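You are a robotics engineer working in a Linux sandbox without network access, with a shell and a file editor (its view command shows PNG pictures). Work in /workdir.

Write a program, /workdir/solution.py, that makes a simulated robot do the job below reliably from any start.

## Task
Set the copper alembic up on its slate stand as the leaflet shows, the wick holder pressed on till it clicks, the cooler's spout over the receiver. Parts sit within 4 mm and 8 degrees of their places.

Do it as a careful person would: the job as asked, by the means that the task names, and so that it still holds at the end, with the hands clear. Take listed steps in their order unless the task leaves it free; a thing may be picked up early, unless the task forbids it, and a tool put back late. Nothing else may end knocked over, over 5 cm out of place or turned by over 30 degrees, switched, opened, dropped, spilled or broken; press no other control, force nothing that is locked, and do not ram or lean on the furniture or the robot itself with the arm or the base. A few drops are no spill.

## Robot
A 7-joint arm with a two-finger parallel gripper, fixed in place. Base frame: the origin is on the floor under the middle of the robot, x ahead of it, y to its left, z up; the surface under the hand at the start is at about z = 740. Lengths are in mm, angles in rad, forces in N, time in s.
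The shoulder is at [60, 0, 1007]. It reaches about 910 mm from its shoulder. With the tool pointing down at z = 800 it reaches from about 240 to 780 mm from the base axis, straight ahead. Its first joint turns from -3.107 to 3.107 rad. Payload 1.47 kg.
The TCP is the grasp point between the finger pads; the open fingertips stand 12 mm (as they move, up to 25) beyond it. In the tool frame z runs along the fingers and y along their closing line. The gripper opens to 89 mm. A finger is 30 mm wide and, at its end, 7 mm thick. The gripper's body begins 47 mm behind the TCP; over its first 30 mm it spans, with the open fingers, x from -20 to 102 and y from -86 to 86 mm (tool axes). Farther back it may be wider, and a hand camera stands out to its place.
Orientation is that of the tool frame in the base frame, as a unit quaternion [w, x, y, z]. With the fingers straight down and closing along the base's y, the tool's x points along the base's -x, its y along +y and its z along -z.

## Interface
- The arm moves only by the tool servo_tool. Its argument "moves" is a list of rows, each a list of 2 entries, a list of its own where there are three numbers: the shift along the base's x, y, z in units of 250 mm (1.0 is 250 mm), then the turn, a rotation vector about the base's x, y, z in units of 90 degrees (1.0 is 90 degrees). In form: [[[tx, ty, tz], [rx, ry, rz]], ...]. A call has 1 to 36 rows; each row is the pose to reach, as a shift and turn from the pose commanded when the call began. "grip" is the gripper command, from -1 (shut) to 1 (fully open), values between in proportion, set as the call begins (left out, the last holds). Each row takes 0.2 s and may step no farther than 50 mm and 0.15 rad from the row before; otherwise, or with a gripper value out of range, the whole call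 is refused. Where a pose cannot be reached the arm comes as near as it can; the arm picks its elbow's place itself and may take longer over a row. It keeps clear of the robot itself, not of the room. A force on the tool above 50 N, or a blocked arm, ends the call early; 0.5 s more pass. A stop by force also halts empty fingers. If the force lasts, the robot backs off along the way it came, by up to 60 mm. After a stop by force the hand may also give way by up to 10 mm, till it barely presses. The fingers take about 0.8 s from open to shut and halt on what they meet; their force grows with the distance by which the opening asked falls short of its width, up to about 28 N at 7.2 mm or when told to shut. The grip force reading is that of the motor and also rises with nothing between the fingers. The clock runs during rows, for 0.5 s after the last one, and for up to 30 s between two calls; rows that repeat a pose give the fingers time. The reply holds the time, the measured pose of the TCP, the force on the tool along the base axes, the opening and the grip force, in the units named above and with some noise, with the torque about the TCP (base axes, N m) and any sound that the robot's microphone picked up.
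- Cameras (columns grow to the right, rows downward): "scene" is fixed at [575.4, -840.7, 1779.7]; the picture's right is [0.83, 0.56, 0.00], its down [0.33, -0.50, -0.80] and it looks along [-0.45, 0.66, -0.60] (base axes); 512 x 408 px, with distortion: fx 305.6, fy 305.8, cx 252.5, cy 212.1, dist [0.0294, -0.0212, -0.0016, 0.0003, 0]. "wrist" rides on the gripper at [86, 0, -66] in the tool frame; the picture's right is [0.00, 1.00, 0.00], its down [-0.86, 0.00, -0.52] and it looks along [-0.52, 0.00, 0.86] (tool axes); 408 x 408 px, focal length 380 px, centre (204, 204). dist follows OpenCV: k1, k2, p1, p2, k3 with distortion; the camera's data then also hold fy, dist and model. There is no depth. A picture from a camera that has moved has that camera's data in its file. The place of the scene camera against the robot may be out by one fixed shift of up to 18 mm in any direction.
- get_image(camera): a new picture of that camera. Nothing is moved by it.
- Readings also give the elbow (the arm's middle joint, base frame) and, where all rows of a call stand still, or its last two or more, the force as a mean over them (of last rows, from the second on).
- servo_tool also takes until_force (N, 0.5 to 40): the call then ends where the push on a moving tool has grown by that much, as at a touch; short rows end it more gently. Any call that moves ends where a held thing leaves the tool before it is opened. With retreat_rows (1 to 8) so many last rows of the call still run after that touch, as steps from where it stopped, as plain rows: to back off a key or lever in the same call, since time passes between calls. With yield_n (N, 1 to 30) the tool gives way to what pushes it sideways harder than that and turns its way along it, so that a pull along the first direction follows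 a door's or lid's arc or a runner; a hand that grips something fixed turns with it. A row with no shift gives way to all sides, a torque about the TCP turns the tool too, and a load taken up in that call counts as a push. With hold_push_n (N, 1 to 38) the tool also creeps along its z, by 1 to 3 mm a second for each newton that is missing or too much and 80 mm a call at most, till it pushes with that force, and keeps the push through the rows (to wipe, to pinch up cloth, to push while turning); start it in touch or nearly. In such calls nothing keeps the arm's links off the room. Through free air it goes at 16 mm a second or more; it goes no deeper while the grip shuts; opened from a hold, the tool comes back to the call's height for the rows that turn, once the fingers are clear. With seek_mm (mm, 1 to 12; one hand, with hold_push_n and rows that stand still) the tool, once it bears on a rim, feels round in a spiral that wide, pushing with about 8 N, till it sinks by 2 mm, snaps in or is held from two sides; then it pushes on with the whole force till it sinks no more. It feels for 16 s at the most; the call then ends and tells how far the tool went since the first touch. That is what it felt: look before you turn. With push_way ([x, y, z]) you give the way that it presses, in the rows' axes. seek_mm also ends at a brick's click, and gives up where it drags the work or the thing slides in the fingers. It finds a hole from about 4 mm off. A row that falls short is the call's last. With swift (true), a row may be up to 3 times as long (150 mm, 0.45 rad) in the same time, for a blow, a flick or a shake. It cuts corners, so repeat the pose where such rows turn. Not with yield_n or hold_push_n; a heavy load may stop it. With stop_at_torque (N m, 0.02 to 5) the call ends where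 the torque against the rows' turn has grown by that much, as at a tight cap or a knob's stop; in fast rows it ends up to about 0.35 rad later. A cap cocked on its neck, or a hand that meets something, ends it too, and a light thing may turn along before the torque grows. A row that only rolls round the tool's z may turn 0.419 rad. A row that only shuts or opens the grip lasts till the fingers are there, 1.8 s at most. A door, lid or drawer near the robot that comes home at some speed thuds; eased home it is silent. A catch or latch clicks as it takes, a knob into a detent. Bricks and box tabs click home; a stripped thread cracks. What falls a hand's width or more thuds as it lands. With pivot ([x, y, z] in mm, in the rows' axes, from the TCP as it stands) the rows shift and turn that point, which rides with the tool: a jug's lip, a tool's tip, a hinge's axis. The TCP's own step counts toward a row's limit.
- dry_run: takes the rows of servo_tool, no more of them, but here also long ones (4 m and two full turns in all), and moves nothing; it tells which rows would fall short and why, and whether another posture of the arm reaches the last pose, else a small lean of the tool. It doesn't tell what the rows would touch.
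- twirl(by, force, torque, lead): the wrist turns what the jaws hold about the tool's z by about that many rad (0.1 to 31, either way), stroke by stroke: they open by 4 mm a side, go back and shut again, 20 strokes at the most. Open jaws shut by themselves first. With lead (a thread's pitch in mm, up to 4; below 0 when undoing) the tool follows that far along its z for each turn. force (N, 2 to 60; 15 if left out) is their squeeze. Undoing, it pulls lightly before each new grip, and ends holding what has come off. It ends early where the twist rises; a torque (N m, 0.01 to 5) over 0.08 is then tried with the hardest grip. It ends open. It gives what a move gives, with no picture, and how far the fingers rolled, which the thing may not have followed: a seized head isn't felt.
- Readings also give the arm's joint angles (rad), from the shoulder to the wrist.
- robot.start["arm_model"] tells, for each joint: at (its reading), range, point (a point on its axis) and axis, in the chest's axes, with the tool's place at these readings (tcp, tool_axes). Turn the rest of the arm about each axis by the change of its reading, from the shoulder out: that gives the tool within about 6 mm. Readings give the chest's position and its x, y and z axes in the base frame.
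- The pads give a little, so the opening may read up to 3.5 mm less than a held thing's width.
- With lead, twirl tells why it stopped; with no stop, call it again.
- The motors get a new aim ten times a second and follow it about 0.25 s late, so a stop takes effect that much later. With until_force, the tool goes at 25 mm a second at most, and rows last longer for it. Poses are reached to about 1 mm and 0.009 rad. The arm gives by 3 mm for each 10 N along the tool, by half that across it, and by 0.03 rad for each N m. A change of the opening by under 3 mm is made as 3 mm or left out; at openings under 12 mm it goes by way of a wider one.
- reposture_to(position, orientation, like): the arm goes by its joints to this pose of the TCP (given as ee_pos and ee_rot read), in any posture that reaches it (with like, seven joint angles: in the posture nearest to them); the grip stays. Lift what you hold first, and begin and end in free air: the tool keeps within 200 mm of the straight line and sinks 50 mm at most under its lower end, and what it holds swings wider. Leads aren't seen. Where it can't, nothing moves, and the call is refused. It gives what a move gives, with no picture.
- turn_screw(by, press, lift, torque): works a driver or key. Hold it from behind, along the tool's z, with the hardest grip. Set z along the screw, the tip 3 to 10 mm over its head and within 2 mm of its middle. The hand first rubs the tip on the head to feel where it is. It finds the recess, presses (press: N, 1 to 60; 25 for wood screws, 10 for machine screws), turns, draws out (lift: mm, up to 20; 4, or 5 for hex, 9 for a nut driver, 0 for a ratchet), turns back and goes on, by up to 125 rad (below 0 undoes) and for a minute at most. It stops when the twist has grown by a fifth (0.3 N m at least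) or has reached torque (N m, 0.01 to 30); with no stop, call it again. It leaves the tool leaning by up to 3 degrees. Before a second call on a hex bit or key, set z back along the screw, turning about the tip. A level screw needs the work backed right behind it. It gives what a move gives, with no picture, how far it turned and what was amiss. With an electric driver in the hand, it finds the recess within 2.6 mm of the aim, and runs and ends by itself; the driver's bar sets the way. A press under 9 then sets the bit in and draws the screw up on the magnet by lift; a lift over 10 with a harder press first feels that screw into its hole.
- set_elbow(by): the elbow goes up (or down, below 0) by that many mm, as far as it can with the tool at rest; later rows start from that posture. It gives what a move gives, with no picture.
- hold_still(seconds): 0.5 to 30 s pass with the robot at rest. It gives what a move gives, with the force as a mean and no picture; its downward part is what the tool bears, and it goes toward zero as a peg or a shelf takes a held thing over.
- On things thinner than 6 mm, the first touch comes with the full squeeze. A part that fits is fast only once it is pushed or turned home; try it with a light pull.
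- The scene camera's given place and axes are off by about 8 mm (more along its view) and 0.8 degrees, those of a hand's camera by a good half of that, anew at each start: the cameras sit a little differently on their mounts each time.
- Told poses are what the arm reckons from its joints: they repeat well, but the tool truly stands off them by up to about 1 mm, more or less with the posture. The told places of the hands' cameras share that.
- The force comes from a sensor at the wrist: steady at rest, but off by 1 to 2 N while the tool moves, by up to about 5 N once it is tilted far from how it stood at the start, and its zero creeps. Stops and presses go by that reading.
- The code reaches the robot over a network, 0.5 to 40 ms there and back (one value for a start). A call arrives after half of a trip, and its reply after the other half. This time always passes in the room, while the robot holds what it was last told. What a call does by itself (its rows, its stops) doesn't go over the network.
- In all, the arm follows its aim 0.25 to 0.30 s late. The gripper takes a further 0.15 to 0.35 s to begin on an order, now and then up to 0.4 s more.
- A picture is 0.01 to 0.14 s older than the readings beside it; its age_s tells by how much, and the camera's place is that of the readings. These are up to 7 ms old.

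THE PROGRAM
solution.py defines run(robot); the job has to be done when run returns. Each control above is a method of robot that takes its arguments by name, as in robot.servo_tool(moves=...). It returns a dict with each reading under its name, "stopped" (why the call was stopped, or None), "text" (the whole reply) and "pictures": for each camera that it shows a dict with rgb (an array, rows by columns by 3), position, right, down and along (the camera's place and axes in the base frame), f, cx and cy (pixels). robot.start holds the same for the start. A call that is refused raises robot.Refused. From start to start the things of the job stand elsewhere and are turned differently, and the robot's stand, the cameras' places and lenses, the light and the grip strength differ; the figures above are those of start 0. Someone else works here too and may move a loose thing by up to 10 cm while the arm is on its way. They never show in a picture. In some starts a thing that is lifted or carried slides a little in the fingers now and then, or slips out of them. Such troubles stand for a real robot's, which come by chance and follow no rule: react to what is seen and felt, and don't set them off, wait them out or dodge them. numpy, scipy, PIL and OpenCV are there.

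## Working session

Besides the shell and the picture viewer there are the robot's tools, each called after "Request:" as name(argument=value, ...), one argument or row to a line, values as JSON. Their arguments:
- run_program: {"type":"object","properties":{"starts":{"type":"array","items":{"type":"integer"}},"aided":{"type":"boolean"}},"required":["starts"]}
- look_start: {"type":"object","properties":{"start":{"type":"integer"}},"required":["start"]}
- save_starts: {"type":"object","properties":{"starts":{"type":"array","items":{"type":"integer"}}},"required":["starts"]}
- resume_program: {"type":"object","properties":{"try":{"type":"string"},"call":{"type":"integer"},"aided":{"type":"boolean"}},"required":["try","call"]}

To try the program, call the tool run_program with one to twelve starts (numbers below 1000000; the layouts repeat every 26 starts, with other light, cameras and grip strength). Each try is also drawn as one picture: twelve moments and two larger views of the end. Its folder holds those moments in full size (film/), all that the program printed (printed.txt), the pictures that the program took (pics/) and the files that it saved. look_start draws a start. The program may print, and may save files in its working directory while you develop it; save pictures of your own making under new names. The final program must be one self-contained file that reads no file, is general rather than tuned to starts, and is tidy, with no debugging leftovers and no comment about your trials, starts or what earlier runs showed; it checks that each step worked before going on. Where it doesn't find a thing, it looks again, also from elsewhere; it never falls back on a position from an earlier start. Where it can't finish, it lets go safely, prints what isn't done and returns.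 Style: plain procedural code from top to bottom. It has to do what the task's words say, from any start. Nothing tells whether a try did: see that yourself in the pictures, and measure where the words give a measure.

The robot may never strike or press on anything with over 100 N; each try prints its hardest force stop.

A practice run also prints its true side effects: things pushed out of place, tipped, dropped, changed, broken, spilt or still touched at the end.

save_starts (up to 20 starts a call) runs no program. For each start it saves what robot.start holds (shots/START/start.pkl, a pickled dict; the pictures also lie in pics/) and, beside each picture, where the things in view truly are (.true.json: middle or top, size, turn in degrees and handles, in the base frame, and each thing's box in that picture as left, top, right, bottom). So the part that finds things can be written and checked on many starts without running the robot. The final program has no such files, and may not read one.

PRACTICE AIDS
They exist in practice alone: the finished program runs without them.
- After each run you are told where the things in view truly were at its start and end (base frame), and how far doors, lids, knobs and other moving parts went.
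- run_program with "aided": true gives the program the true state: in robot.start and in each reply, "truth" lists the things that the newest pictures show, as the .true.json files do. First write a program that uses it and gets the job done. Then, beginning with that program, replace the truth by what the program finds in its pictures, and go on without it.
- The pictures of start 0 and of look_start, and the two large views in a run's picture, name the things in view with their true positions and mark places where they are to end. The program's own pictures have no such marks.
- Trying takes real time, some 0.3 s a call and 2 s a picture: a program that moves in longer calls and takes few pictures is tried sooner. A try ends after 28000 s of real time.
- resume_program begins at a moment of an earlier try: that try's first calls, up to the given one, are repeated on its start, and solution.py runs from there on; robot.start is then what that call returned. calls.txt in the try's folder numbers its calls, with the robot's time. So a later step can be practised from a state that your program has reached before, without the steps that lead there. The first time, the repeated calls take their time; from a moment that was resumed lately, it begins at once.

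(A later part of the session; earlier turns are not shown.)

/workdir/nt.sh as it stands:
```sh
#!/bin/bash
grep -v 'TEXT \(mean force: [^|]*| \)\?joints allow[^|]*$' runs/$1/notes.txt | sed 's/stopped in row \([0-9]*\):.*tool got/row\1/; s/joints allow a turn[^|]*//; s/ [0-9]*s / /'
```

```bash
cd /workdir && for s in 37 39 30 2 7 41; do echo "== $s"; ./nt.sh 029_start$s | sed -n '/wick holder lowered/,$p' | grep -v '^ \|^Traceback' | cut -c1-120; done
```

```text
== 37
93 wick holder lowered True [0.30 0.66 7.3] [0.00 -0.20 0.80] [-0.20 0.00 -0.30]
94 wick holder bore [0.30 0.86 6.4] [0.43 -0.32 -0.01] [-0.60 -1.00 5.4]
95 wick holder bore [0.40 0.86 6.3] [0.43 -0.32 -0.01] [0.00 -0.50 4.00]
96 pressed 10 [0.70 0.60 -0.80] [-1.40 -1.20 10.8] 16
97 pressed 15 [0.50 0.50 -3.10] [0.30 0.30 13.3] 16
98 TEXT heard: snap
98 pressed 19 [1.00 1.10 -8.1] [-0.70 -1.20 18.5] 16
107 wick holder checked 0.47 [-0.53 2.63 0.14] 0.13 0
== 39
100 wick holder lowered True [0.39 0.70 7.2] [0.20 0.10 1.30] [0.10 0.00 -0.10]
101 wick holder bore [0.29 0.30 6.5] [0.20 -0.27 0.00] [0.80 0.20 4.60]
102 wick holder bore [0.49 0.40 6.0] [0.09 -0.26 0.00] [0.90 0.40 3.70]
103 pressed 10 [0.30 0.70 -0.80] [0.30 -0.80 10.3] 16
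104 pressed 15 [0.20 0.30 -3.00] [-1.40 -0.60 14.7] 16
105 TEXT heard: snap
105 pressed 19 [0.80 0.50 -7.9] [-0.90 -0.50 19.0] 16
114 wick holder checked 0.45 [-0.04 1.41 0.05] 0.41 0
== 30
87 wick holder lowered True [0.41 0.69 7.1] [-0.60 0.50 1.40] [-0.20 1.00 -0.60]
88 wick holder bore [0.11 0.49 6.3] [0.44 -0.12 0.26] [0.00 0.90 4.60]
89 wick holder bore [0.11 0.49 6.3] [0.44 -0.12 0.26] [0.00 0.80 4.50]
90 pressed 10 [0.70 0.70 -0.90] [-0.50 -0.10 10.2] 16
91 TEXT heard: snap
91 pressed 15 [0.60 0.20 -6.3] [-1.00 -0.60 13.7] 16
100 wick holder checked 0.46 [-0.39 -0.51 0.51] 0.17 0
== 2
99 wick holder lowered True [0.50 0.48 7.6] [0.20 0.20 1.50] [0.20 0.10 0.00]
100 wick holder bore [0.40 0.18 6.4] [-0.04 -0.27 0.00] [0.70 -0.10 5.1]
101 wick holder bore [0.40 0.18 6.4] [-0.04 -0.27 0.00] [0.60 -0.20 5.2]
102 pressed 10 [0.50 1.20 -0.80] [0.50 -0.40 9.2] 16
103 pressed 15 [0.40 1.20 -2.80] [-1.00 -1.80 16.2] 16
104 TEXT heard: snap
104 pressed 19 [0.50 1.20 -6.9] [0.10 -0.60 19.3] 16
113 wick holder checked 0.46 [-0.31 1.64 0.13] 0.38 0
== 7
91 wick holder lowered True [0.75 0.10 8.2] [0.00 -0.10 0.50] [0.10 0.00 -0.30]
94 wick holder in hand 0.45 [-0.02 0.01 0.05] [-0.01 -0.00 0.00]
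94 wick holder base seen 0.35 [-1.16 0.65 0.02]
98 wick holder lowered True [1.30 -0.18 8.4] [0.40 0.10 0.50] [0.20 0.30 -0.60]
101 wick holder in hand 0.46 [-0.02 -0.00 0.05] [-0.01 -0.00 0.00]
101 wick holder base seen 0.36 [-0.93 1.06 0.02]
105 wick holder lowered True [0.05 0.42 7.6] [-0.50 0.10 1.60] [-0.10 0.00 -0.40]
106 wick holder bore [0.05 0.52 6.9] [0.16 -0.24 -0.03] [0.10 0.20 3.80]
107 pressed 10 [0.30 0.00 -0.50] [-0.70 -0.70 8.4] 16
108 pressed 15 [0.30 -0.60 -2.80] [0.20 -1.20 14.5] 16
109 TEXT heard: snap
109 pressed 19 [0.10 0.10 -6.6] [-0.90 -0.30 18.6] 16
118 wick holder checked 0.45 [0.03 1.61 0.90] 0.46 0
== 41
87 wick holder lowered True [0.08 0.12 7.1] [0.20 -0.10 1.40] [0.10 -0.10 0.00]
88 wick holder bore [0.38 0.32 6.3] [0.01 -0.21 -0.01] [0.50 0.30 3.70]
89 wick holder bore [0.38 0.22 6.3] [0.01 -0.21 -0.01] [0.50 0.30 3.60]
90 pressed 10 [1.00 1.00 -1.00] [-0.40 -1.10 9.4] 13
91 pressed 15 [0.50 0.70 -3.40] [-1.00 -2.60 16.3] 13
92 TEXT heard: snap
92 pressed 19 [0.70 0.80 -6.7] [-0.30 -0.30 17.6] 13
101 wick holder checked 0.42 [-0.11 0.82 0.21] 0.18 0
```

```bash
cd /workdir; wc -l src/*; cat build.sh mk.sh; cat devtail.py; cat src/10_head.py
```

```text
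  104 src/10_head.py
  204 src/20_shapes.py
   90 src/25_models.py
  191 src/30_see.py
  293 src/35_find.py
  129 src/40_arm.py
  155 src/45_move.py
  216 src/50_look.py
  176 src/60_plan.py
  297 src/70_work.py
 1855 total
#!/bin/bash
cd /workdir; python3 - <<'P'
import glob
s='\n\n\n'.join(open(f).read().strip('\n') for f in sorted(glob.glob('src/*.py')))+'\n'
open('solution.py','w').write(s+open('devtail.py').read())
P
python3 -m pyflakes solution.py 2>/dev/null; python3 -c "import ast;ast.parse(open('/workdir/solution.py').read())"; wc -l solution.py
#!/bin/bash
# mk.sh extra.py : dev build with an extra tail
cd /workdir; ./build.sh >/dev/null; python3 - "$1" <<'P'
import sys
s=open('solution.py').read(); i=s.index('\n\nclass _Log:')
open('solution.py','w').write(s[:i]+'\n\n'+open(sys.argv[1]).read()+s[i:])
P


class _Log:
    def __init__(self, robot):
        self._r = robot; self.start = robot.start; self.Refused = robot.Refused; self.log = [('start', {}, robot.start)]
    def __getattr__(self, name):
        f = getattr(self._r, name)
        def call(**kw):
            try: r = f(**kw)
            except self._r.Refused as e:
                self.log.append((name, kw, {'refused': str(e), 'text': 'REFUSED ' + str(e)})); note('REFUSED', name, str(e)[:150]); raise
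            import copy
            state = {k: copy.deepcopy(getattr(job, k, None)) for k in ('poses', 'held', 'in_hand', 'mount_error', 'table', 'seated', 'slate_colour', 'grip_width', 'hold', 'rested', 'last_down')}
            self.log.append((name, kw, {**r, 'state': state, 'pictures': {k: v for k, v in r.get('pictures', {}).items() if name == 'get_image'}}))
            if r.get('stopped') and 'until_force' not in kw: note('STOPPED', name, r['stopped'])
            extra = [l for l in r['text'].split('\n') if l.split(':')[0] not in ('clock', 'ee_pos', 'ee_rot', 'wrist_force', 'moment', 'opening', 'grasp_force', 'joint angles', 'elbow', 'chest position', 'chest axes', 'taken', 'mean force') and not l.startswith('joints allow')]
            if extra and name != 'get_image' and (not r.get('stopped') or any(w in r['text'] for w in ('heard',))): note('TEXT', ' | '.join(extra)[:300])
            return r
        return call
_notes = []
def _fmt(a):
    if isinstance(a, np.ndarray) and a.shape == (4, 4): return '<%s t%.1f>' % (_fmt(a[:3, 3]), tilt_of(a))
    if isinstance(a, (np.ndarray, list, tuple)): return '[' + ' '.join(_fmt(x) for x in a) + ']'
    if isinstance(a, (float, np.floating)): return '%.2f' % a if abs(a) < 5 else '%.1f' % a
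    return str(a)[:160].replace('\n', '|')
def note(*a):
    import time
    if len(a) > 1 and isinstance(a[1], str) and a[1] == 'in hand':
        tool, start, T = a[3:]
        a = a[:3] + ((T[:3, 3] - start[:3, 3]) @ tool[:3, :3], np.degrees(turn_between(start, T) @ tool[:3, :3]))
    _notes.append('%d %ds ' % (len(job.robot.log) - 1, time.process_time()) + ' '.join(_fmt(x) for x in a))
    open('notes.txt', 'a').write(_notes[-1] + '\n')
_run = run
def run(robot):
    import pickle
    L = _Log(robot)
    try: _run(L)
    except Exception:
        import traceback
        open('notes.txt', 'a').write(traceback.format_exc()); print('CRASH')
    finally: pickle.dump(L.log, open('log.pkl', 'wb'))
"""Sets the copper alembic up on its slate stand, part by part, in the order of the leaflet.

Everything is found with the wrist camera by fitting the parts' known shapes to the edges in
its pictures. Lengths are in mm; poses are 4 x 4 matrices in the base frame.
"""
import functools
from types import SimpleNamespace

import cv2
import numpy as np
from scipy import ndimage
from scipy.spatial import cKDTree
from scipy.spatial.transform import Rotation

UP = np.array([0.0, 0.0, 1.0])
TABLE_Z = 740.0
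BOARD_THICKNESS = 12.0
FULL_OPENING = 88.8
MAST = np.array([-100.0, 167.0])
STRAIGHT_ELBOW = 0.6
STANDOFF = 55.0
HOVER = 24.0
BODY_MARGIN = 3.0
GIVE = np.array([0.15, 0.15, 0.3])
LIKELY = 0.65
COLOURS = ["copper", "brass", "bluish", "busy", "black"]

job = SimpleNamespace()


class Trouble(Exception):
    """A step did not work out; the message says which."""


class Slipped(Trouble):
    """The fingers have lost the part."""


# ---------------------------------------------------------------- poses

def unit(v):
    return v / (np.linalg.norm(v, axis=-1, keepdims=True) + 1e-12)


def pose(place=(0, 0, 0), turn=(0, 0, 0)):
    """Pose, or stack of poses, from places and rotation vectors."""
    place, turn = np.broadcast_arrays(np.asarray(place, float), np.asarray(turn, float))
    T = np.zeros(place.shape[:-1] + (4, 4))
    T[..., :3, :3] = Rotation.from_rotvec(turn.reshape(-1, 3).copy()).as_matrix().reshape(T[..., :3, :3].shape)
    T[..., :3, 3] = place
    T[..., 3, 3] = 1
    return T


def carry(T, points):
    """Points of a frame, expressed in the frame that T is given in."""
    points = np.asarray(points, float)
    moved = points @ np.swapaxes(T[..., :3, :3], -1, -2)
    return moved + (T[..., :3, 3] if points.ndim == 1 or T.ndim == 2 else T[..., None, :3, 3])


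def shifted(T, by):
    T = T.copy()
    T[..., :3, 3] += by
    return T


def nudged(T, step, pivot):
    """T shifted by step[:3] and turned by step[3:] about the pivot."""
    return pose(pivot + step[:3], step[3:]) @ shifted(T, -pivot)


def turn_between(A, B):
    """Rotation vector, in base axes, that takes pose A's axes to B's."""
    return Rotation.from_matrix(B[..., :3, :3] @ np.swapaxes(A[..., :3, :3], -1, -2)).as_rotvec()


def angle_between(a, b):
    return np.arccos(np.clip((unit(a) * unit(b)).sum(-1), -1, 1))


def tilt_of(T):
    return np.degrees(angle_between(T[..., :3, 2], UP))


def heading_of(T):
    return np.arctan2(T[..., 1, 0], T[..., 0, 0])


def leaning(lean, heading):
    """Rotation vectors that tip the vertical by lean toward the compass direction heading."""
    lean, heading = np.broadcast_arrays(lean, heading)
    return np.stack([-np.sin(heading) * lean, np.cos(heading) * lean, 0.0 * lean], -1)


def spins(count):
    """Turns about the z axis, evenly spread round the circle."""
    return pose(turn=np.arange(count)[:, None] * 2 * np.pi / count * UP)


def combinations(*ranges):
    return [a.ravel() for a in np.meshgrid(*ranges, indexing="ij")]
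```

```bash
cd /workdir; cat src/70_work.py
```

```text
# ---------------------------------------------------------------- taking and setting

def measure_hold(view):
    """Brings the held part's pose in the hand up to date from a view. Between the pads it can only
    have slid, most likely downward, and swung about the closing line."""
    thing, start = PARTS[job.held], view.tool @ job.in_hand
    closing = view.tool[:3, 1]
    level = unit(np.cross(closing, -UP))
    options = dict(axes=np.c_[level, closing, np.cross(level, closing)],
                   about=carry(np.linalg.inv(job.in_hand), (fingertip(job.grip_width) - 8) * UP))
    twist = 0.03 if job.held == "cooler" else 0.005
    aside = 0.3 + np.linalg.norm(job.last_down - UP @ view.tool[:3, :3]) / 2
    T, support = fit(thing, start, [view], [0.4, 0.6, 0.4, 0.005, 0.005, twist], rounds=(4, -2, -1.5, -1.2), **options)
    for slide, swing, pixels in ((3, 0.02, 16), (4, 0.08, 24), (7, 0.25, 40)):
        slid, better = fit(thing, start, [view], [aside * slide, 0.6, slide, 0.01, swing, twist],
                           rounds=(pixels, pixels // 2, 5, -2, -1.5, -1.2), **options)
        if better > support + 0.03:
            T, support = slid, better
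    note(job.held, "in hand", support, view.tool, start, T)
    job.in_hand, job.last_down = np.linalg.inv(view.tool) @ T, UP @ view.tool[:3, :3]
    return support


def still_there(name, views):
    """Measures a loose part once more, with the hand before it; tells whether it is where it was seen."""
    thing, T, view = PARTS[name], job.poses[name], take_view()
    lean = 0.03 if tilt_of(T) > 0.5 else 0
    spread = np.array([1.5, 1.5, 1, lean, lean, 0.02 * (name in KEYED)])
    T = fit(thing, T, views + [view], spread, hiders(name), axes=T[:3, :3], rounds=(-2, -1.5, -1))[0]
    support = fit(thing, T, [view], spread / 2, hiders(name), axes=T[:3, :3], rounds=(-2, -1.5))[1]
    elsewhere = fit(thing, T, [view], [8, 8, 0, 0, 0, 0], hiders(name), rounds=(36, 14, 5, -2, -1.5))[1]
    note(name, "before the grip", support, elsewhere, T)
    job.poses[name] = T
    return support > max(0.17, elsewhere - 0.06)


def take(name, hold, views):
    """Grips a part as planned and lifts it; tells whether it is in the hand."""
    standoff = job.poses[name] @ hold.tool @ pose(-STANDOFF * UP)
    if not travel(standoff, solve_arm(standoff[None], hold.q)[0][0]):
        return False
    set_opening(hold.width + hold.gape)
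    if not still_there(name, views):
        search_near(name)
        return False
    tool, lift = job.poses[name] @ hold.tool, lift_for(name)
    glide(tool @ pose(-35 * UP), 10, until_force=6)
    reply = glide(tool, 4, until_force=6)
    if reply["stopped"] or off_by(tool) > 2:
        note(name, "at the grip", reply["stopped"], off_by(tool), job.force)
    if off_by(tool) < 3:
        set_opening(hold.width - 12)
        note(name, "gripped", job.opening, hold.width, job.force)
        if hold.width - 5 < job.opening < hold.width + 3:
            job.held, job.hold, job.rested = name, hold, job.poses.pop(name)
            job.grip_width, job.last_down = job.opening, UP @ job.tool[:3, :3]
            job.in_hand = np.linalg.inv(job.tool) @ job.rested
            job.in_hand[1, 3] = np.linalg.inv(hold.tool)[1, 3]
            servo(np.stack([shifted(job.aim, up * UP) for up in np.r_[2, 5, np.linspace(10, lift, 6)]]))
            return True
        set_opening(hold.width + hold.gape)
    glide(job.aim @ pose(-STANDOFF * UP), 12)
    return False


def tool_for(place):
    """The tool pose, turned no more than need be, that puts the held part at the place."""
    if job.held not in KEYED:
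        now = job.tool @ job.in_hand
        axis = np.cross(now[:3, 2], place[:3, 2])
        place = pose(place[:3, 3], unit(axis) * angle_between(now[:3, 2], place[:3, 2])) @ shifted(now, -now[:3, 3])
    return place @ np.linalg.inv(job.in_hand)


def lower_to(tool, depth):
    """Lowers the hand gently until it bears, and lets the rim guide the part in over the given depth.
    Returns by how much the tool is then above the given pose."""
    job.tare = job.force
    glide(shifted(tool, (depth + 5) * UP), 8, until_force=4)
    goal = shifted(tool, (job.aim - job.tool)[:3] @ job.in_hand[:, 3] * [0.5, 0.5, 0] - 7 * UP)
    glide(shifted(goal, (job.aim[2, 3] - goal[2, 3]) * UP))
    reply = glide(goal, 1.5, until_force=3.5)
    short = job.tool[2, 3] - tool[2, 3]
    note(job.held, "lowered", bool(reply["stopped"]), job.tool[:3, 3] - tool[:3, 3], job.force, job.tare)
    while 1 < short < depth + 1.5 and depth:
        bear_down(5, yield_n=1)
        sunk, short = short + tool[2, 3] - job.tool[2, 3], job.tool[2, 3] - tool[2, 3]
        note(job.held, "bore", job.tool[:3, 3] - tool[:3, 3], np.degrees(turn_between(tool, job.tool)), job.force)
        if sunk < 0.7:
            break
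    return short


def let_go():
    ease_off()
    name, job.held = job.held, None
    job.poses[name] = job.tool @ job.in_hand
    set_opening(job.hold.width + job.hold.gape)
    servo(np.stack([job.aim @ pose(-back * UP) for back in (3, 7, 12, 20, 30, 42, STANDOFF)]))


def press_till_click(pushes):
    """Pushes the wick holder down with each force in turn, until the click is heard or the hand sinks too far
    without one. Turning to and fro meanwhile, as far as there is room, keeps it from binding in the neck."""
    start, neck = job.tool, job.poses["burner"][:3, 3]
    twists = pose(neck, 0.14 * np.sin(np.arange(16) * np.pi / 8)[:, None] * UP) @ pose(-neck)
    room = hand_room(shifted(twists @ start, -6 * UP), job.opening, others_than("burner", "wick holder"))
    for push in pushes:
        if job.clicked or job.tool[2, 3] < start[2, 3] - 8:
            break
        bear_down(push, twists[room > 0] @ job.aim, yield_n=max(0.1 * push, 1.6))
        note("pressed", push, job.tool[:3, 3] - start[:3, 3], job.force, (room > 0).sum())


def press_with_fingertips():
    """Presses the wick holder home by its collar, a fingertip on each side of the wick."""
    holder, straddle = place_of("wick holder"), SimpleNamespace(width=10, gape=0)
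    tools = holder @ spins(24) @ pose((16 + fingertip(straddle.width)) * UP, [0, np.pi, 0])
    cost, q = stance_costs(tools, straddle, others_than("wick holder"), 35)
    best = (cost + 0.03 * np.abs(q - job.q).sum(1)).argmin()
    above = shifted(tools[best], 35 * UP)
    if np.isfinite(cost[best]) and travel(above, solve_arm(above[None], q[best])[0][0]):
        set_opening(straddle.width)
        job.tare = job.force
        glide(shifted(tools[best], -5 * UP), 2, until_force=3.5)
        note("fingertips", job.tool[:3, 3] - tools[best][:3, 3])
        if -2.5 < job.tool[2, 3] - tools[best][2, 3] < 9:
            press_till_click((10, 16, 22, 28, 33, 38, 38))
        ease_off()
        glide(above, 8)


def seen_place(name, view):
    """The held part's place as the view shows its base."""
    place, base = place_of(name), PARTS[name].base
    others = hiders(base) + [(PARTS[name], view.tool @ job.in_hand)]
    T, support = fit(THINGS[base], job.poses[base], [view], [0.8, 0.8, 0.1, 0, 0, 0.002], others, rounds=(5, -2, -1.5, -1))
    note(name, "base seen", support, T[:3, 3] - job.poses[base][:3, 3])
    if support < 0.15:
        return place
    return shifted(place, (T @ np.linalg.inv(job.poses[base]) @ place)[:3, 3] - place[:3, 3])


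def hover_over(places, rise):
    """Carries the held part to so far above that one of the places which suits the hand best; tells whether
    there is one."""
    tools = places @ np.linalg.inv(job.in_hand)
    cost, q = stance_costs(tools, job.hold, others_than(), rise)
    cost += 0.03 * np.abs(q - job.q).sum(1)
    for i in np.argsort(cost)[:min(3, np.isfinite(cost).sum())]:
        hover = shifted(tools[i], rise * UP)
        if travel(hover, solve_arm(hover[None], q[i])[0][0]):
            job.target = places[i]
            return True
    return False


def seat(name):
    """Carries the held part to its place and sets it in; tells whether it went all the way in."""
    thing, rise = PARTS[name], rise_for(name)
    measure_hold(take_view())
    if not hover_over(place_of(name) @ spins(1 if name in KEYED else 24), rise):
        return False
    for aside in np.r_[np.zeros((2, 3)), carry(spins(4), [2.2, 0, 0])]:
        view = take_view()
        measure_hold(view)
        tool = shifted(tool_for(seen_place(name, view)), aside)
        if hand_room(tool[None], job.hold.width, others_than())[0] < -0.5:
            note(name, "no room")
            return False
        glide(shifted(tool, rise * UP))
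        job.clicked = False
        short = lower_to(tool, thing.depth)
        if name == "wick holder" and short < thing.depth + 1:
            press_till_click((10, 15, 19, 22))
            return True
        if short < np.clip(0.35 * thing.depth, 2.5, 6):
            return True
        ease_off()
        glide(shifted(job.aim, (tool[2, 3] + rise - job.aim[2, 3]) * UP), 8)
        job.aim = job.tool
    return False


def set_down():
    """Puts the held part on a free spot: upright if the hand can do that, else as it lay, with its top
    toward the robot; failing that, where it was taken from."""
    thing, lying, spots = PARTS[job.held], job.rested, free_spots(job.held)
    choices = [pose(spot) @ spins(24) for spot in spots]
    for spot in spots:
        inward = np.arctan2(*(job.shoulder - spot)[1::-1]) - np.arctan2(lying[1, 2], lying[0, 2])
        turns = (inward + np.radians([0, 25, -25, 50, -50]))[:, None] * UP
        places = pose(spot, turns) @ shifted(lying, -carry(lying, thing.middle))
        choices.append(shifted(places, (spot[2] - carry(places[0], thing.dots)[:, 2].min()) * UP))
    for places in [lying[None]] if job.held == "pipe" else choices + [lying[None]]:
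        if hover_over(places, 45):
            measure_hold(take_view())
            tool = tool_for(job.target)
            if lower_to(tool, 0) < 8:
                break
            glide(shifted(tool, 45 * UP), 10)
    else:
        job.tare = job.force
        glide(shifted(job.aim, (job.table - job.aim[2, 3]) * UP), 10, until_force=3.5)
    let_go()


def make_room(name, T, room):
    """Moves away one loose part that leaves less than so much room round the named part at the pose;
    tells whether it did."""
    dots = carry(T, PARTS[name].dots)
    loose = [other for other in ROUND_PARTS if other in job.poses and other not in job.seated + [name]]
    gaps = [distance_to(dots, [(PARTS[other], job.poses[other])], False).min() for other in loose]
    for gap, other in sorted(zip(gaps, loose)):
        if gap > room:
            break
        views = locate(other)
        hold = choose_grip(other, False)[0]
        note(name, "needs room from", other, gap, bool(hold))
        if hold and take(other, hold, views):
            set_down()
            return True
    return False


def mount(name):
    """Takes a part and sets it in its place, by way of a free spot where it has to be gripped anew."""
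    job.margin = BODY_MARGIN
    for _ in range(7):
        if make_room(name, place_of(name), 5):
            continue
        views = locate(name)
        hold, direct = choose_grip(name, True)
        if hold is None:
            if not make_room(name, job.poses[name], 70):
                job.margin = max(job.margin - 2, -1)
            continue
        note(name, "plan", direct, hold.cost, hold.width, hold.gape, job.poses[name] @ hold.tool, hold.tool)
        if not take(name, hold, views):
            continue
        if not direct:
            set_down()
            continue
        if not seat(name):
            raise Trouble(f"the {name} didn't go into its place")
        let_go()
        if name == "wick holder" and not job.clicked:
            press_with_fingertips()
        if check_seat(name):
            job.seated.append(name)
            return
    raise Trouble(f"the {name} can't be brought into its place")


def prepare(robot):
    start = robot.start
    job.robot, job.held, job.clicked, job.seated, job.poses = robot, None, False, [], {}
    job.margin = BODY_MARGIN
    take_readings(start)
    job.arm = SimpleNamespace(**{key: np.array(value, float) for key, value in start["arm_model"].items()})
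    job.arm.axis = unit(job.arm.axis)
    job.chest = pose(start["chest position"])
    job.shoulder = carry(job.chest, job.arm.point[0])
    job.mount, job.mount_error = np.linalg.inv(job.tool) @ told_pose(start["pictures"]["wrist"]), np.eye(4)


def withdraw():
    """Puts down what the hand holds and takes the hand well above the table."""
    try:
        if job.held:
            set_down()
    except (Trouble, job.robot.Refused) as trouble:
        print(f"Trouble: {trouble}.")
    try:
        if "stand" in job.poses:
            look_around(carry(job.poses["stand"], [0, 0, 100]), 480, [21])
    except (Trouble, job.robot.Refused):
        glide(shifted(job.aim, 200 * UP), until_force=8)


def run(robot):
    prepare(robot)
    for _ in range(4):
        try:
            survey()
            for name in PARTS:
                if name not in job.seated:
                    mount(name)
            check_seats()
        except (Trouble, robot.Refused) as trouble:
            print(f"Trouble: {trouble}.")
            note("TROUBLE", trouble)
        withdraw()
        if len(job.seated) == len(PARTS):
            print("The alembic is set up.")
            return
    print("Not in place: " + ", ".join(name for name in PARTS if name not in job.seated) + ".")
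```

```bash
cd /workdir; cat src/20_shapes.py src/25_models.py
```

```text
# ---------------------------------------------------------------- shapes

def piece(kind, **fields):
    empty = np.zeros((0, 3))
    blank = dict(clear=False, skin=None, crease=empty, crease_way=empty, crease_normal=empty)
    return SimpleNamespace(kind=kind, **{**blank, **fields})


def gap_map(section):
    """Distance from a turned piece, its hollows filled, by radius and height in half millimetres."""
    filled = np.maximum.accumulate(section[:, ::-1], axis=1)[:, ::-1]
    filled = np.pad(filled, ((160, 160), (0, 160))) > 0
    return (ndimage.distance_transform_edt(~filled) - ndimage.distance_transform_edt(filled))[::2, ::2] / 4


def turned(outline, at=(0, 0, 0), clear=False):
    """A lathe-turned piece. Its outline runs (radius, height) outward from the foot, up and back in;
    a word in it names the material from there on. A clear piece hides nothing."""
    corners, materials = [], []
    for entry in outline:
        if isinstance(entry, str):
            material = entry
        else:
            corners.append(entry)
            materials.append(material)
    corners, materials = np.array(corners, float), np.array(materials[1:])
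    ways = np.diff(corners, axis=0)
    normals = unit(ways[:, ::-1] * [1, -1])
    sharp = (angle_between(normals[:-1], normals[1:]) > 0.55) | (materials[:-1] != materials[1:])
    blend = np.r_[normals[:1], unit(normals[:-1] + normals[1:]), normals[-1:]]
    is_crease = np.r_[True, sharp, True]
    rows, smooth = [], []
    for i, way in enumerate(ways):
        count = int(np.ceil(np.linalg.norm(way) / 2.2))
        share = (np.arange(count)[:, None] + 0.5) / count
        first, last = (normals[i] if is_crease[j] else blend[j] for j in (i, i + 1))
        rows.append(np.c_[corners[i] + share * way, unit(first + share * (last - first))])
        smooth += [True] * (count - 1) + [not is_crease[i + 1]]
    rows = np.concatenate(rows)

    def spun(flat, count):
        turn = np.arange(count) * 2 * np.pi / count
        r, z = np.broadcast_arrays(flat[..., :1], flat[..., 1:] + 0 * turn)
        return np.stack([r * np.cos(turn), r * np.sin(turn), z], -1)

    circles = [(corners[i], blend[i], max(16, int(2.2 * corners[i, 0])))
               for i in np.flatnonzero(is_crease & (corners[:, 0] > 1))]
    section = np.zeros((int(corners[:, 1].max() * 4) + 3, int(corners[:, 0].max() * 4) + 3), np.uint8)
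    cv2.fillPoly(section, [np.rint(corners * 4).astype(np.int32)], 1)
    around = 48 if corners[:, 0].max() > 12 else 24
    return piece("turned", at=np.array(at, float), corners=corners, section=section, materials=materials, clear=clear,
                 gaps=gap_map(section), skin=spun(rows[:, :2], around) + at, skin_normal=spun(rows[:, 2:], around),
                 smooth=np.array(smooth[:-1]),
                 crease=np.concatenate([spun(c, n) for c, _, n in circles]) + at,
                 crease_way=np.concatenate([np.cross(UP, spun(np.array([1.0, 0]), n)) for _, _, n in circles]),
                 crease_normal=np.concatenate([spun(b, n) for _, b, n in circles]))


def tube(material, radius, path):
    """A thin tube along a path of (x, z) points."""
    path = np.array(path, float)
    run = np.r_[0, np.cumsum(np.linalg.norm(np.diff(path, axis=0), axis=1))]
    at = np.linspace(1, run[-1] - 1, int(run[-1] / 2))
    centres = np.c_[np.interp(at, run, path[:, 0]), 0 * at, np.interp(at, run, path[:, 1])]
    across = np.cross(unit(np.gradient(centres, axis=0)), [0, 1, 0])
    turn = np.arange(16)[:, None] * np.pi / 8
    normals = across[:, None] * np.cos(turn) + np.sin(turn) * [0, 1, 0]
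    return piece("tube", centres=centres, radius=radius, skin=centres[:, None] + radius * normals, skin_normal=normals,
                 smooth=np.zeros(len(at) - 1, bool), material=material, tree=cKDTree(centres))


def slab(low, high):
    """A box, seen by its top and bottom edges."""
    low, high = np.array(low, float), np.array(high, float)
    points, ways, normals = [], [], []
    for long, side, level in zip(*combinations([0, 1], [0, 1], [0, 1])):
        line = np.tile([low, high][level], (int((high - low)[long] / 5), 1))
        line[:, long] = np.linspace(low[long] + 3, high[long] - 3, len(line))
        line[:, 1 - long] = [low, high][side][1 - long]
        points.append(line)
        ways.append(0 * line + np.eye(3)[long])
        normals.append(0 * line + unit(np.eye(3)[1 - long] * (2 * side - 1) + UP))
    return piece("slab", low=low, high=high, crease=np.concatenate(points), crease_way=np.concatenate(ways),
                 crease_normal=np.concatenate(normals))


def surface_dots(shape, count):
    """Evenly spread dots on the outside of a piece, its mouths capped: places, normals, materials, area of each."""
    if shape.kind == "tube":
        rows = np.linspace(0, len(shape.skin) - 1, count // 2).astype(int)
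        columns = 7 * np.arange(len(rows)) % 16
        area = 4 * np.pi * shape.radius * len(shape.skin) / len(rows)
        return shape.skin[rows, columns], shape.skin_normal[rows, columns], [shape.material] * len(rows), area
    heights = shape.corners[:, 1]
    last = heights.argmax()
    first = np.flatnonzero(heights[:last] == heights.min())[-1]
    corners = np.r_[[[0, heights.min()]], shape.corners[first:last + 1], [[0, heights.max()]]]
    materials = shape.materials[np.clip(np.arange(first - 1, last + 1), 0, last - 1)]
    fine = np.linspace(0, len(corners) - 1, 50 * (len(corners) - 1) + 1)
    r, z = (np.interp(fine, np.arange(len(corners)), corners[:, k]) for k in (0, 1))
    areas = np.cumsum(np.pi * (r[1:] + r[:-1]) * np.hypot(np.diff(r), np.diff(z)))
    at = np.searchsorted(areas, (np.arange(count) + 0.5) / count * areas[-1])
    turn = np.arange(count) * 2.39996
    outward = np.c_[np.cos(turn), np.sin(turn), 0 * turn]
    normals = unit(outward * np.diff(z)[at, None] - UP * np.diff(r)[at, None])
    return shape.at + outward * r[at, None] + UP * z[at, None], normals, materials[at // 50], areas[-1] / count


def model(*pieces, **fields):
    """A rigid thing made of pieces, with dots on its surface and the ball that holds it."""
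    dots, normals, materials, areas = [], [], [], []
    for shape in pieces:
        if shape.kind == "slab":
            found = np.stack(combinations(*zip(shape.low, shape.high)), 1), np.zeros((8, 3)), ["plain"] * 8, 0.0
        else:
            found = surface_dots(shape, 260 if shape is pieces[0] else 50)
        for collected, new in zip((dots, normals, materials), found):
            collected.append(new)
        areas += [found[3]] * len(found[0])
    dots = np.concatenate(dots)
    middle = UP * (dots[:, 2].min() + dots[:, 2].max()) / 2
    looks = ["busy" if m in ("steel", "glass") else m for m in np.concatenate(materials)]
    colours = np.array([COLOURS.index(look) if look in COLOURS else -1 for look in looks])
    return SimpleNamespace(pieces=pieces, dots=dots, normals=np.concatenate(normals), areas=np.array(areas),
                           colours=colours, colour=np.bincount(colours + 1, minlength=2)[1:].argmax(), middle=middle,
                           size=np.linalg.norm(dots - middle, axis=1).max() + 1, **fields)


def gap_to(shape, points):
    """Distance of points (model frame) from a piece; below zero inside it."""
    if shape.kind == "slab":
        over = np.maximum(shape.low - points, points - shape.high)
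        return np.linalg.norm(np.maximum(over, 0), axis=1) + np.minimum(over.max(1), 0)
    if shape.kind == "tube":
        return shape.tree.query(points)[0] - shape.radius
    local = points - shape.at
    cell = np.c_[2 * local[:, 2] + 80.5, 2 * np.hypot(local[:, 0], local[:, 1]) + 0.5]
    within = np.clip(cell, 0, np.array(shape.gaps.shape) - 1)
    return shape.gaps[tuple(within.astype(int).T)] + np.abs(cell - within).max(1) / 3


def is_inside(shape, points):
    if shape.kind == "slab":
        return ((points > shape.low) & (points < shape.high)).all(-1)
    local = points - shape.at
    rows, columns = shape.section.shape
    r = np.minimum(np.hypot(local[..., 0], local[..., 1]) * 4 + 0.5, columns - 1).astype(int)
    z = np.clip(local[..., 2] * 4 + 0.5, -1, rows - 1).astype(int)
    return shape.section[z, r] > 0


def is_hidden(thing, points, eye):
    """Which points (model frame) the model's own solid hides from the eye."""
    hidden = np.zeros(len(points), bool)
    rays = unit(eye - points)
    for shape in thing.pieces:
        if shape.kind == "tube" or shape.clear:
            continue
        if shape.kind == "slab":
            centre, size = (shape.low + shape.high) / 2, np.linalg.norm(shape.high - shape.low) / 2
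            steps = np.array([1.5, 4, 9, 20, 45])
        else:
            radius, height = shape.corners.max(0)
            foot = shape.corners[:, 1].min()
            centre, size = shape.at + UP * (height + foot) / 2, np.hypot(radius, (height - foot) / 2)
            steps = np.arange(0, 2 * size, 1.4)
        nearest = ((centre - points) * rays).sum(1)
        miss = np.linalg.norm(centre - points - nearest[:, None] * rays, axis=1)
        test = np.flatnonzero((miss < size) & (nearest > -size) & ~hidden)
        begin = np.maximum(nearest[test] - size, 0)[:, None]
        samples = points[test, None] + (begin + steps)[..., None] * rays[test, None]
        hidden[test] = is_inside(shape, samples).any(1)
    return hidden


def visible_edges(thing, eye):
    """Points on the creases and outlines that the eye (model frame) sees, each with the normal
    of the plane through the eye that touches the edge there."""
    points, planes, normals = [], [], []
    for shape in thing.pieces:
        across = unit(np.cross(shape.crease_way, shape.crease - eye))
        points.append(shape.crease)
        planes.append(across * np.where((across * shape.crease_normal).sum(1, keepdims=True) < 0, -1, 1))
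        normals.append(shape.crease_normal)
        if shape.skin is None:
            continue
        facing = ((eye - shape.skin) * shape.skin_normal).sum(2)
        for axis in (0, 1):
            beside = np.roll(facing, -1, axis)
            flips = facing * beside < 0
            if axis == 0:
                flips &= np.r_[shape.smooth, False][:, None]
            i, j = np.nonzero(flips)
            k, m = (i + 1, j) if axis == 0 else (i, (j + 1) % facing.shape[1])
            share = (facing[i, j] / (facing[i, j] - beside[i, j]))[:, None]
            normal = unit(shape.skin_normal[i, j] * (1 - share) + shape.skin_normal[k, m] * share)
            points.append(shape.skin[i, j] * (1 - share) + shape.skin[k, m] * share)
            planes.append(normal)
            normals.append(normal)
    points, planes, normals = (np.concatenate(a) for a in (points, planes, normals))
    seen = ~is_hidden(thing, points + 0.5 * normals, eye)
    return points[seen], planes[seen]


# ---------------------------------------------------------------- the kit

SLATE = 17.5


def ring(inner, outer, top, chamfer, along):
    return turned(["brass", (inner, SLATE), (outer, SLATE), (outer, top), (inner + chamfer, top),
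                   (inner, top - chamfer), (inner, SLATE)], (along, 0, 0))


def pipe_end(along, level):
    return turned(["brass", (0, 0), (3, 0), (4, 1.5), (4, 13), (6.9, 13), (6.9, 18.3), (4.8, 18.3)], (along, 0, level))


def post(along, top):
    return turned(["wood", (0, 0), (10.9, 0), (10.9, top), (0, top)], (along, 95, 0))


STAND = model(
    slab((-139.6, -54.6, 1), (139.6, 54.6, SLATE)),
    ring(21, 24.6, 24, 1.2, -85), ring(29.5, 34.1, 27, 2, -85), ring(19.2, 22.6, 26, 1.2, 105),
    turned(["brass", (0, SLATE), (22, SLATE), (22, 23.8), (10.9, 23.8), (10.9, 80.3), (34, 80.3), (34, 99), (31.8, 99),
            (29.7, 97), (29.7, 85.3), (0, 85.3)], (45, 0, 0)))
BOARD = model(slab((-340, -150, -12), (340, 130, 0)))
WICK_REST = turned(["wood", (7.8, 0), (14, 0), (14, 12), (7.8, 12), (7.8, 0)], (-100, -105, 0))
POSTS = model(post(-60, 86.3), post(70, 16.3), WICK_REST)
PIPE_ON_BOARD = pose([5, 95, 3.3])
LEAFLET = model(slab((-210, 0, -40), (210, 297, 0)))
LEAFLET_SLOPE = np.radians(63)

# The parts, in the leaflet's order. A part's origin is the middle of its foot; zones are the stretches
# (radius, from height, to height) where the fingers may take it; it rests on a base at the given place,
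# which it enters by depth.
PARTS = {
    "burner": model(
        turned(["bluish", (0, 0), (20, 0), (20, 18), (11, 24), "glass", (11, 32), (7.7, 32), (7.5, 24)], clear=True),
        turned(["bluish", (0, 2), (18, 2), (18, 14.5), (0, 14.5)]),
        zones=[(20, 1, 18), (11, 24, 32)], base="stand", place=(-85, 0, SLATE), depth=7),
    "wick holder": model(
        turned(["brass", (0, 0), (6, 0), (7, 1), (7, 6.5), (11, 6.5), (11, 15), (10, 16), (3, 16), "cotton", (3, 23),
                (0, 23)]),
        zones=[(11, 6.5, 15)], base="burner", place=(0, 0, 25.5), depth=6.5),
    "stove": model(
        turned(["black", (26, 0), (28.5, 0), (28.5, 64), (27.2, 64), (25.8, 62.5), (26, 0)]),
        zones=[(28.5, 2, 64)], base="stand", place=(-85, 0, SLATE), depth=10),
    "boiler": model(
        turned(["copper", (0, 0), (23.5, 0), (25, 1.6), (25, 6), (31, 6), (37.2, 14), (40.3, 22), (41.9, 30),
                (41.6, 38), (39.7, 46), (35.5, 54), (29.2, 60), (22.9, 64.2), (22.9, 82), (22.2, 82), (20.5, 80.3),
                (20.5, 64), (0, 64)]),
        zones=[(23, 64.5, 82)], base="stove", place=(0, 0, 58), depth=6),
    "column": model(
        turned(["copper", (0, 0), (18.1, 0), (19.5, 1.4), (19.5, 10), "brass", (24.9, 10), (24.9, 14), (22.9, 14),
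                "copper", (22.9, 58), (21.8, 58), (20.3, 56.5), (20.3, 22), (0, 22)]),
        zones=[(23, 14.5, 58)], base="boiler", place=(0, 0, 72), depth=10),
    "herb insert": model(
        turned(["steel", (0, 0), (18.1, 0), (19.1, 1), (19.1, 22.1), (18, 22.1), "bluish", (18, 23.3), (2.4, 23.3),
                "steel", (2.4, 40), (6.5, 40), (6.5, 51), (5.5, 52), (0, 52)]),
        zones=[(6.5, 40, 51.5), (19, 1, 22)], base="column", place=(0, 0, 22), depth=36),
    "dome": model(
        turned(["copper", (0, 30), (16.7, 22), (16.7, 0), (18.3, 0), (19.7, 1.4), (19.7, 9), (22.9, 9), (27.1, 15),
                (28.1, 21), (28.1, 27), (25.7, 33), (21.7, 39), (15.3, 45), (10.2, 49), (8.1, 51.8), "brass",
                (8.1, 65.9), (6.6, 65.9), (4.6, 63.9), (4.6, 51.8), (0, 51.8)]),
        zones=[(8, 52, 66), (28, 19, 28)], base="column", place=(0, 0, 49), depth=9),
    "receiver": model(
        turned(["glass", (0, 0), (18.1, 0), (18.1, 20.1), "bluish", (18.1, 32), "glass", (18.1, 50), (15.5, 50),
                (15.5, 3), (0, 3)]),
        zones=[(18, 2, 50)], base="stand", place=(105, 0, SLATE), depth=9),
    "cooler": model(
        turned(["copper", (0, 0), (28, 0), (29, 1), (29, 74), (27.5, 74), (26.1, 72.5), (26.1, 4.2), (0, 4.2)]),
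        tube("brass", 2.8, [(29, 9.5), (52, 7.2), (57.7, 2.7)]),
        zones=[(29, 25, 74)], base="stand", place=(45, 0, 85.3), depth=14),
    "coil": model(
        turned(["copper", (0, 0), (23.5, 0), (24.5, 1), (24.5, 4.1), (24.3, 7), (24.3, 58), (23.3, 60), (21.3, 61),
                (18.3, 58), (4.9, 58), (4.9, 82.2), "brass", (8.1, 82.2), (8.1, 104.1), (6.6, 104.1), (4.6, 102.1),
                (4.6, 88), (0, 88)]),
        zones=[(8, 82.5, 104)], base="cooler", place=(0, 0, 4.2), depth=70),
    "pipe": model(
        tube("copper", 4.8, [(-65, 88), (-65, 105.3), (-62, 113.6), (-53.1, 117.6), (-30.3, 117.6), (58, 66.6),
                             (62.9, 61), (65, 55), (65, 18)]),
        pipe_end(-65, 70), pipe_end(65, 0),
        zones=[], base="coil", place=(-65, 0, 91), depth=13),
}
SPOUT = model(PARTS["cooler"].pieces[1])
THINGS = {"stand": STAND, "board": BOARD, "posts": POSTS, "leaflet": LEAFLET, **PARTS}
KEYED = ("cooler", "pipe")
COVERS = {"burner": "stove", "wick holder": "stove", "herb insert": "dome"}
SHUTS_IN = {"stove": 48.5, "dome": 25}
ROUND_PARTS = [name for name in PARTS if name != "pipe"]
LOOKALIKES = [("copper", ["boiler", "column", "dome", "cooler", "coil"]), ("black", ["stove"]),
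              ("bluish", ["burner", "herb insert", "receiver"]), ("brass", ["wick holder"]), ("busy", ROUND_PARTS)]
```

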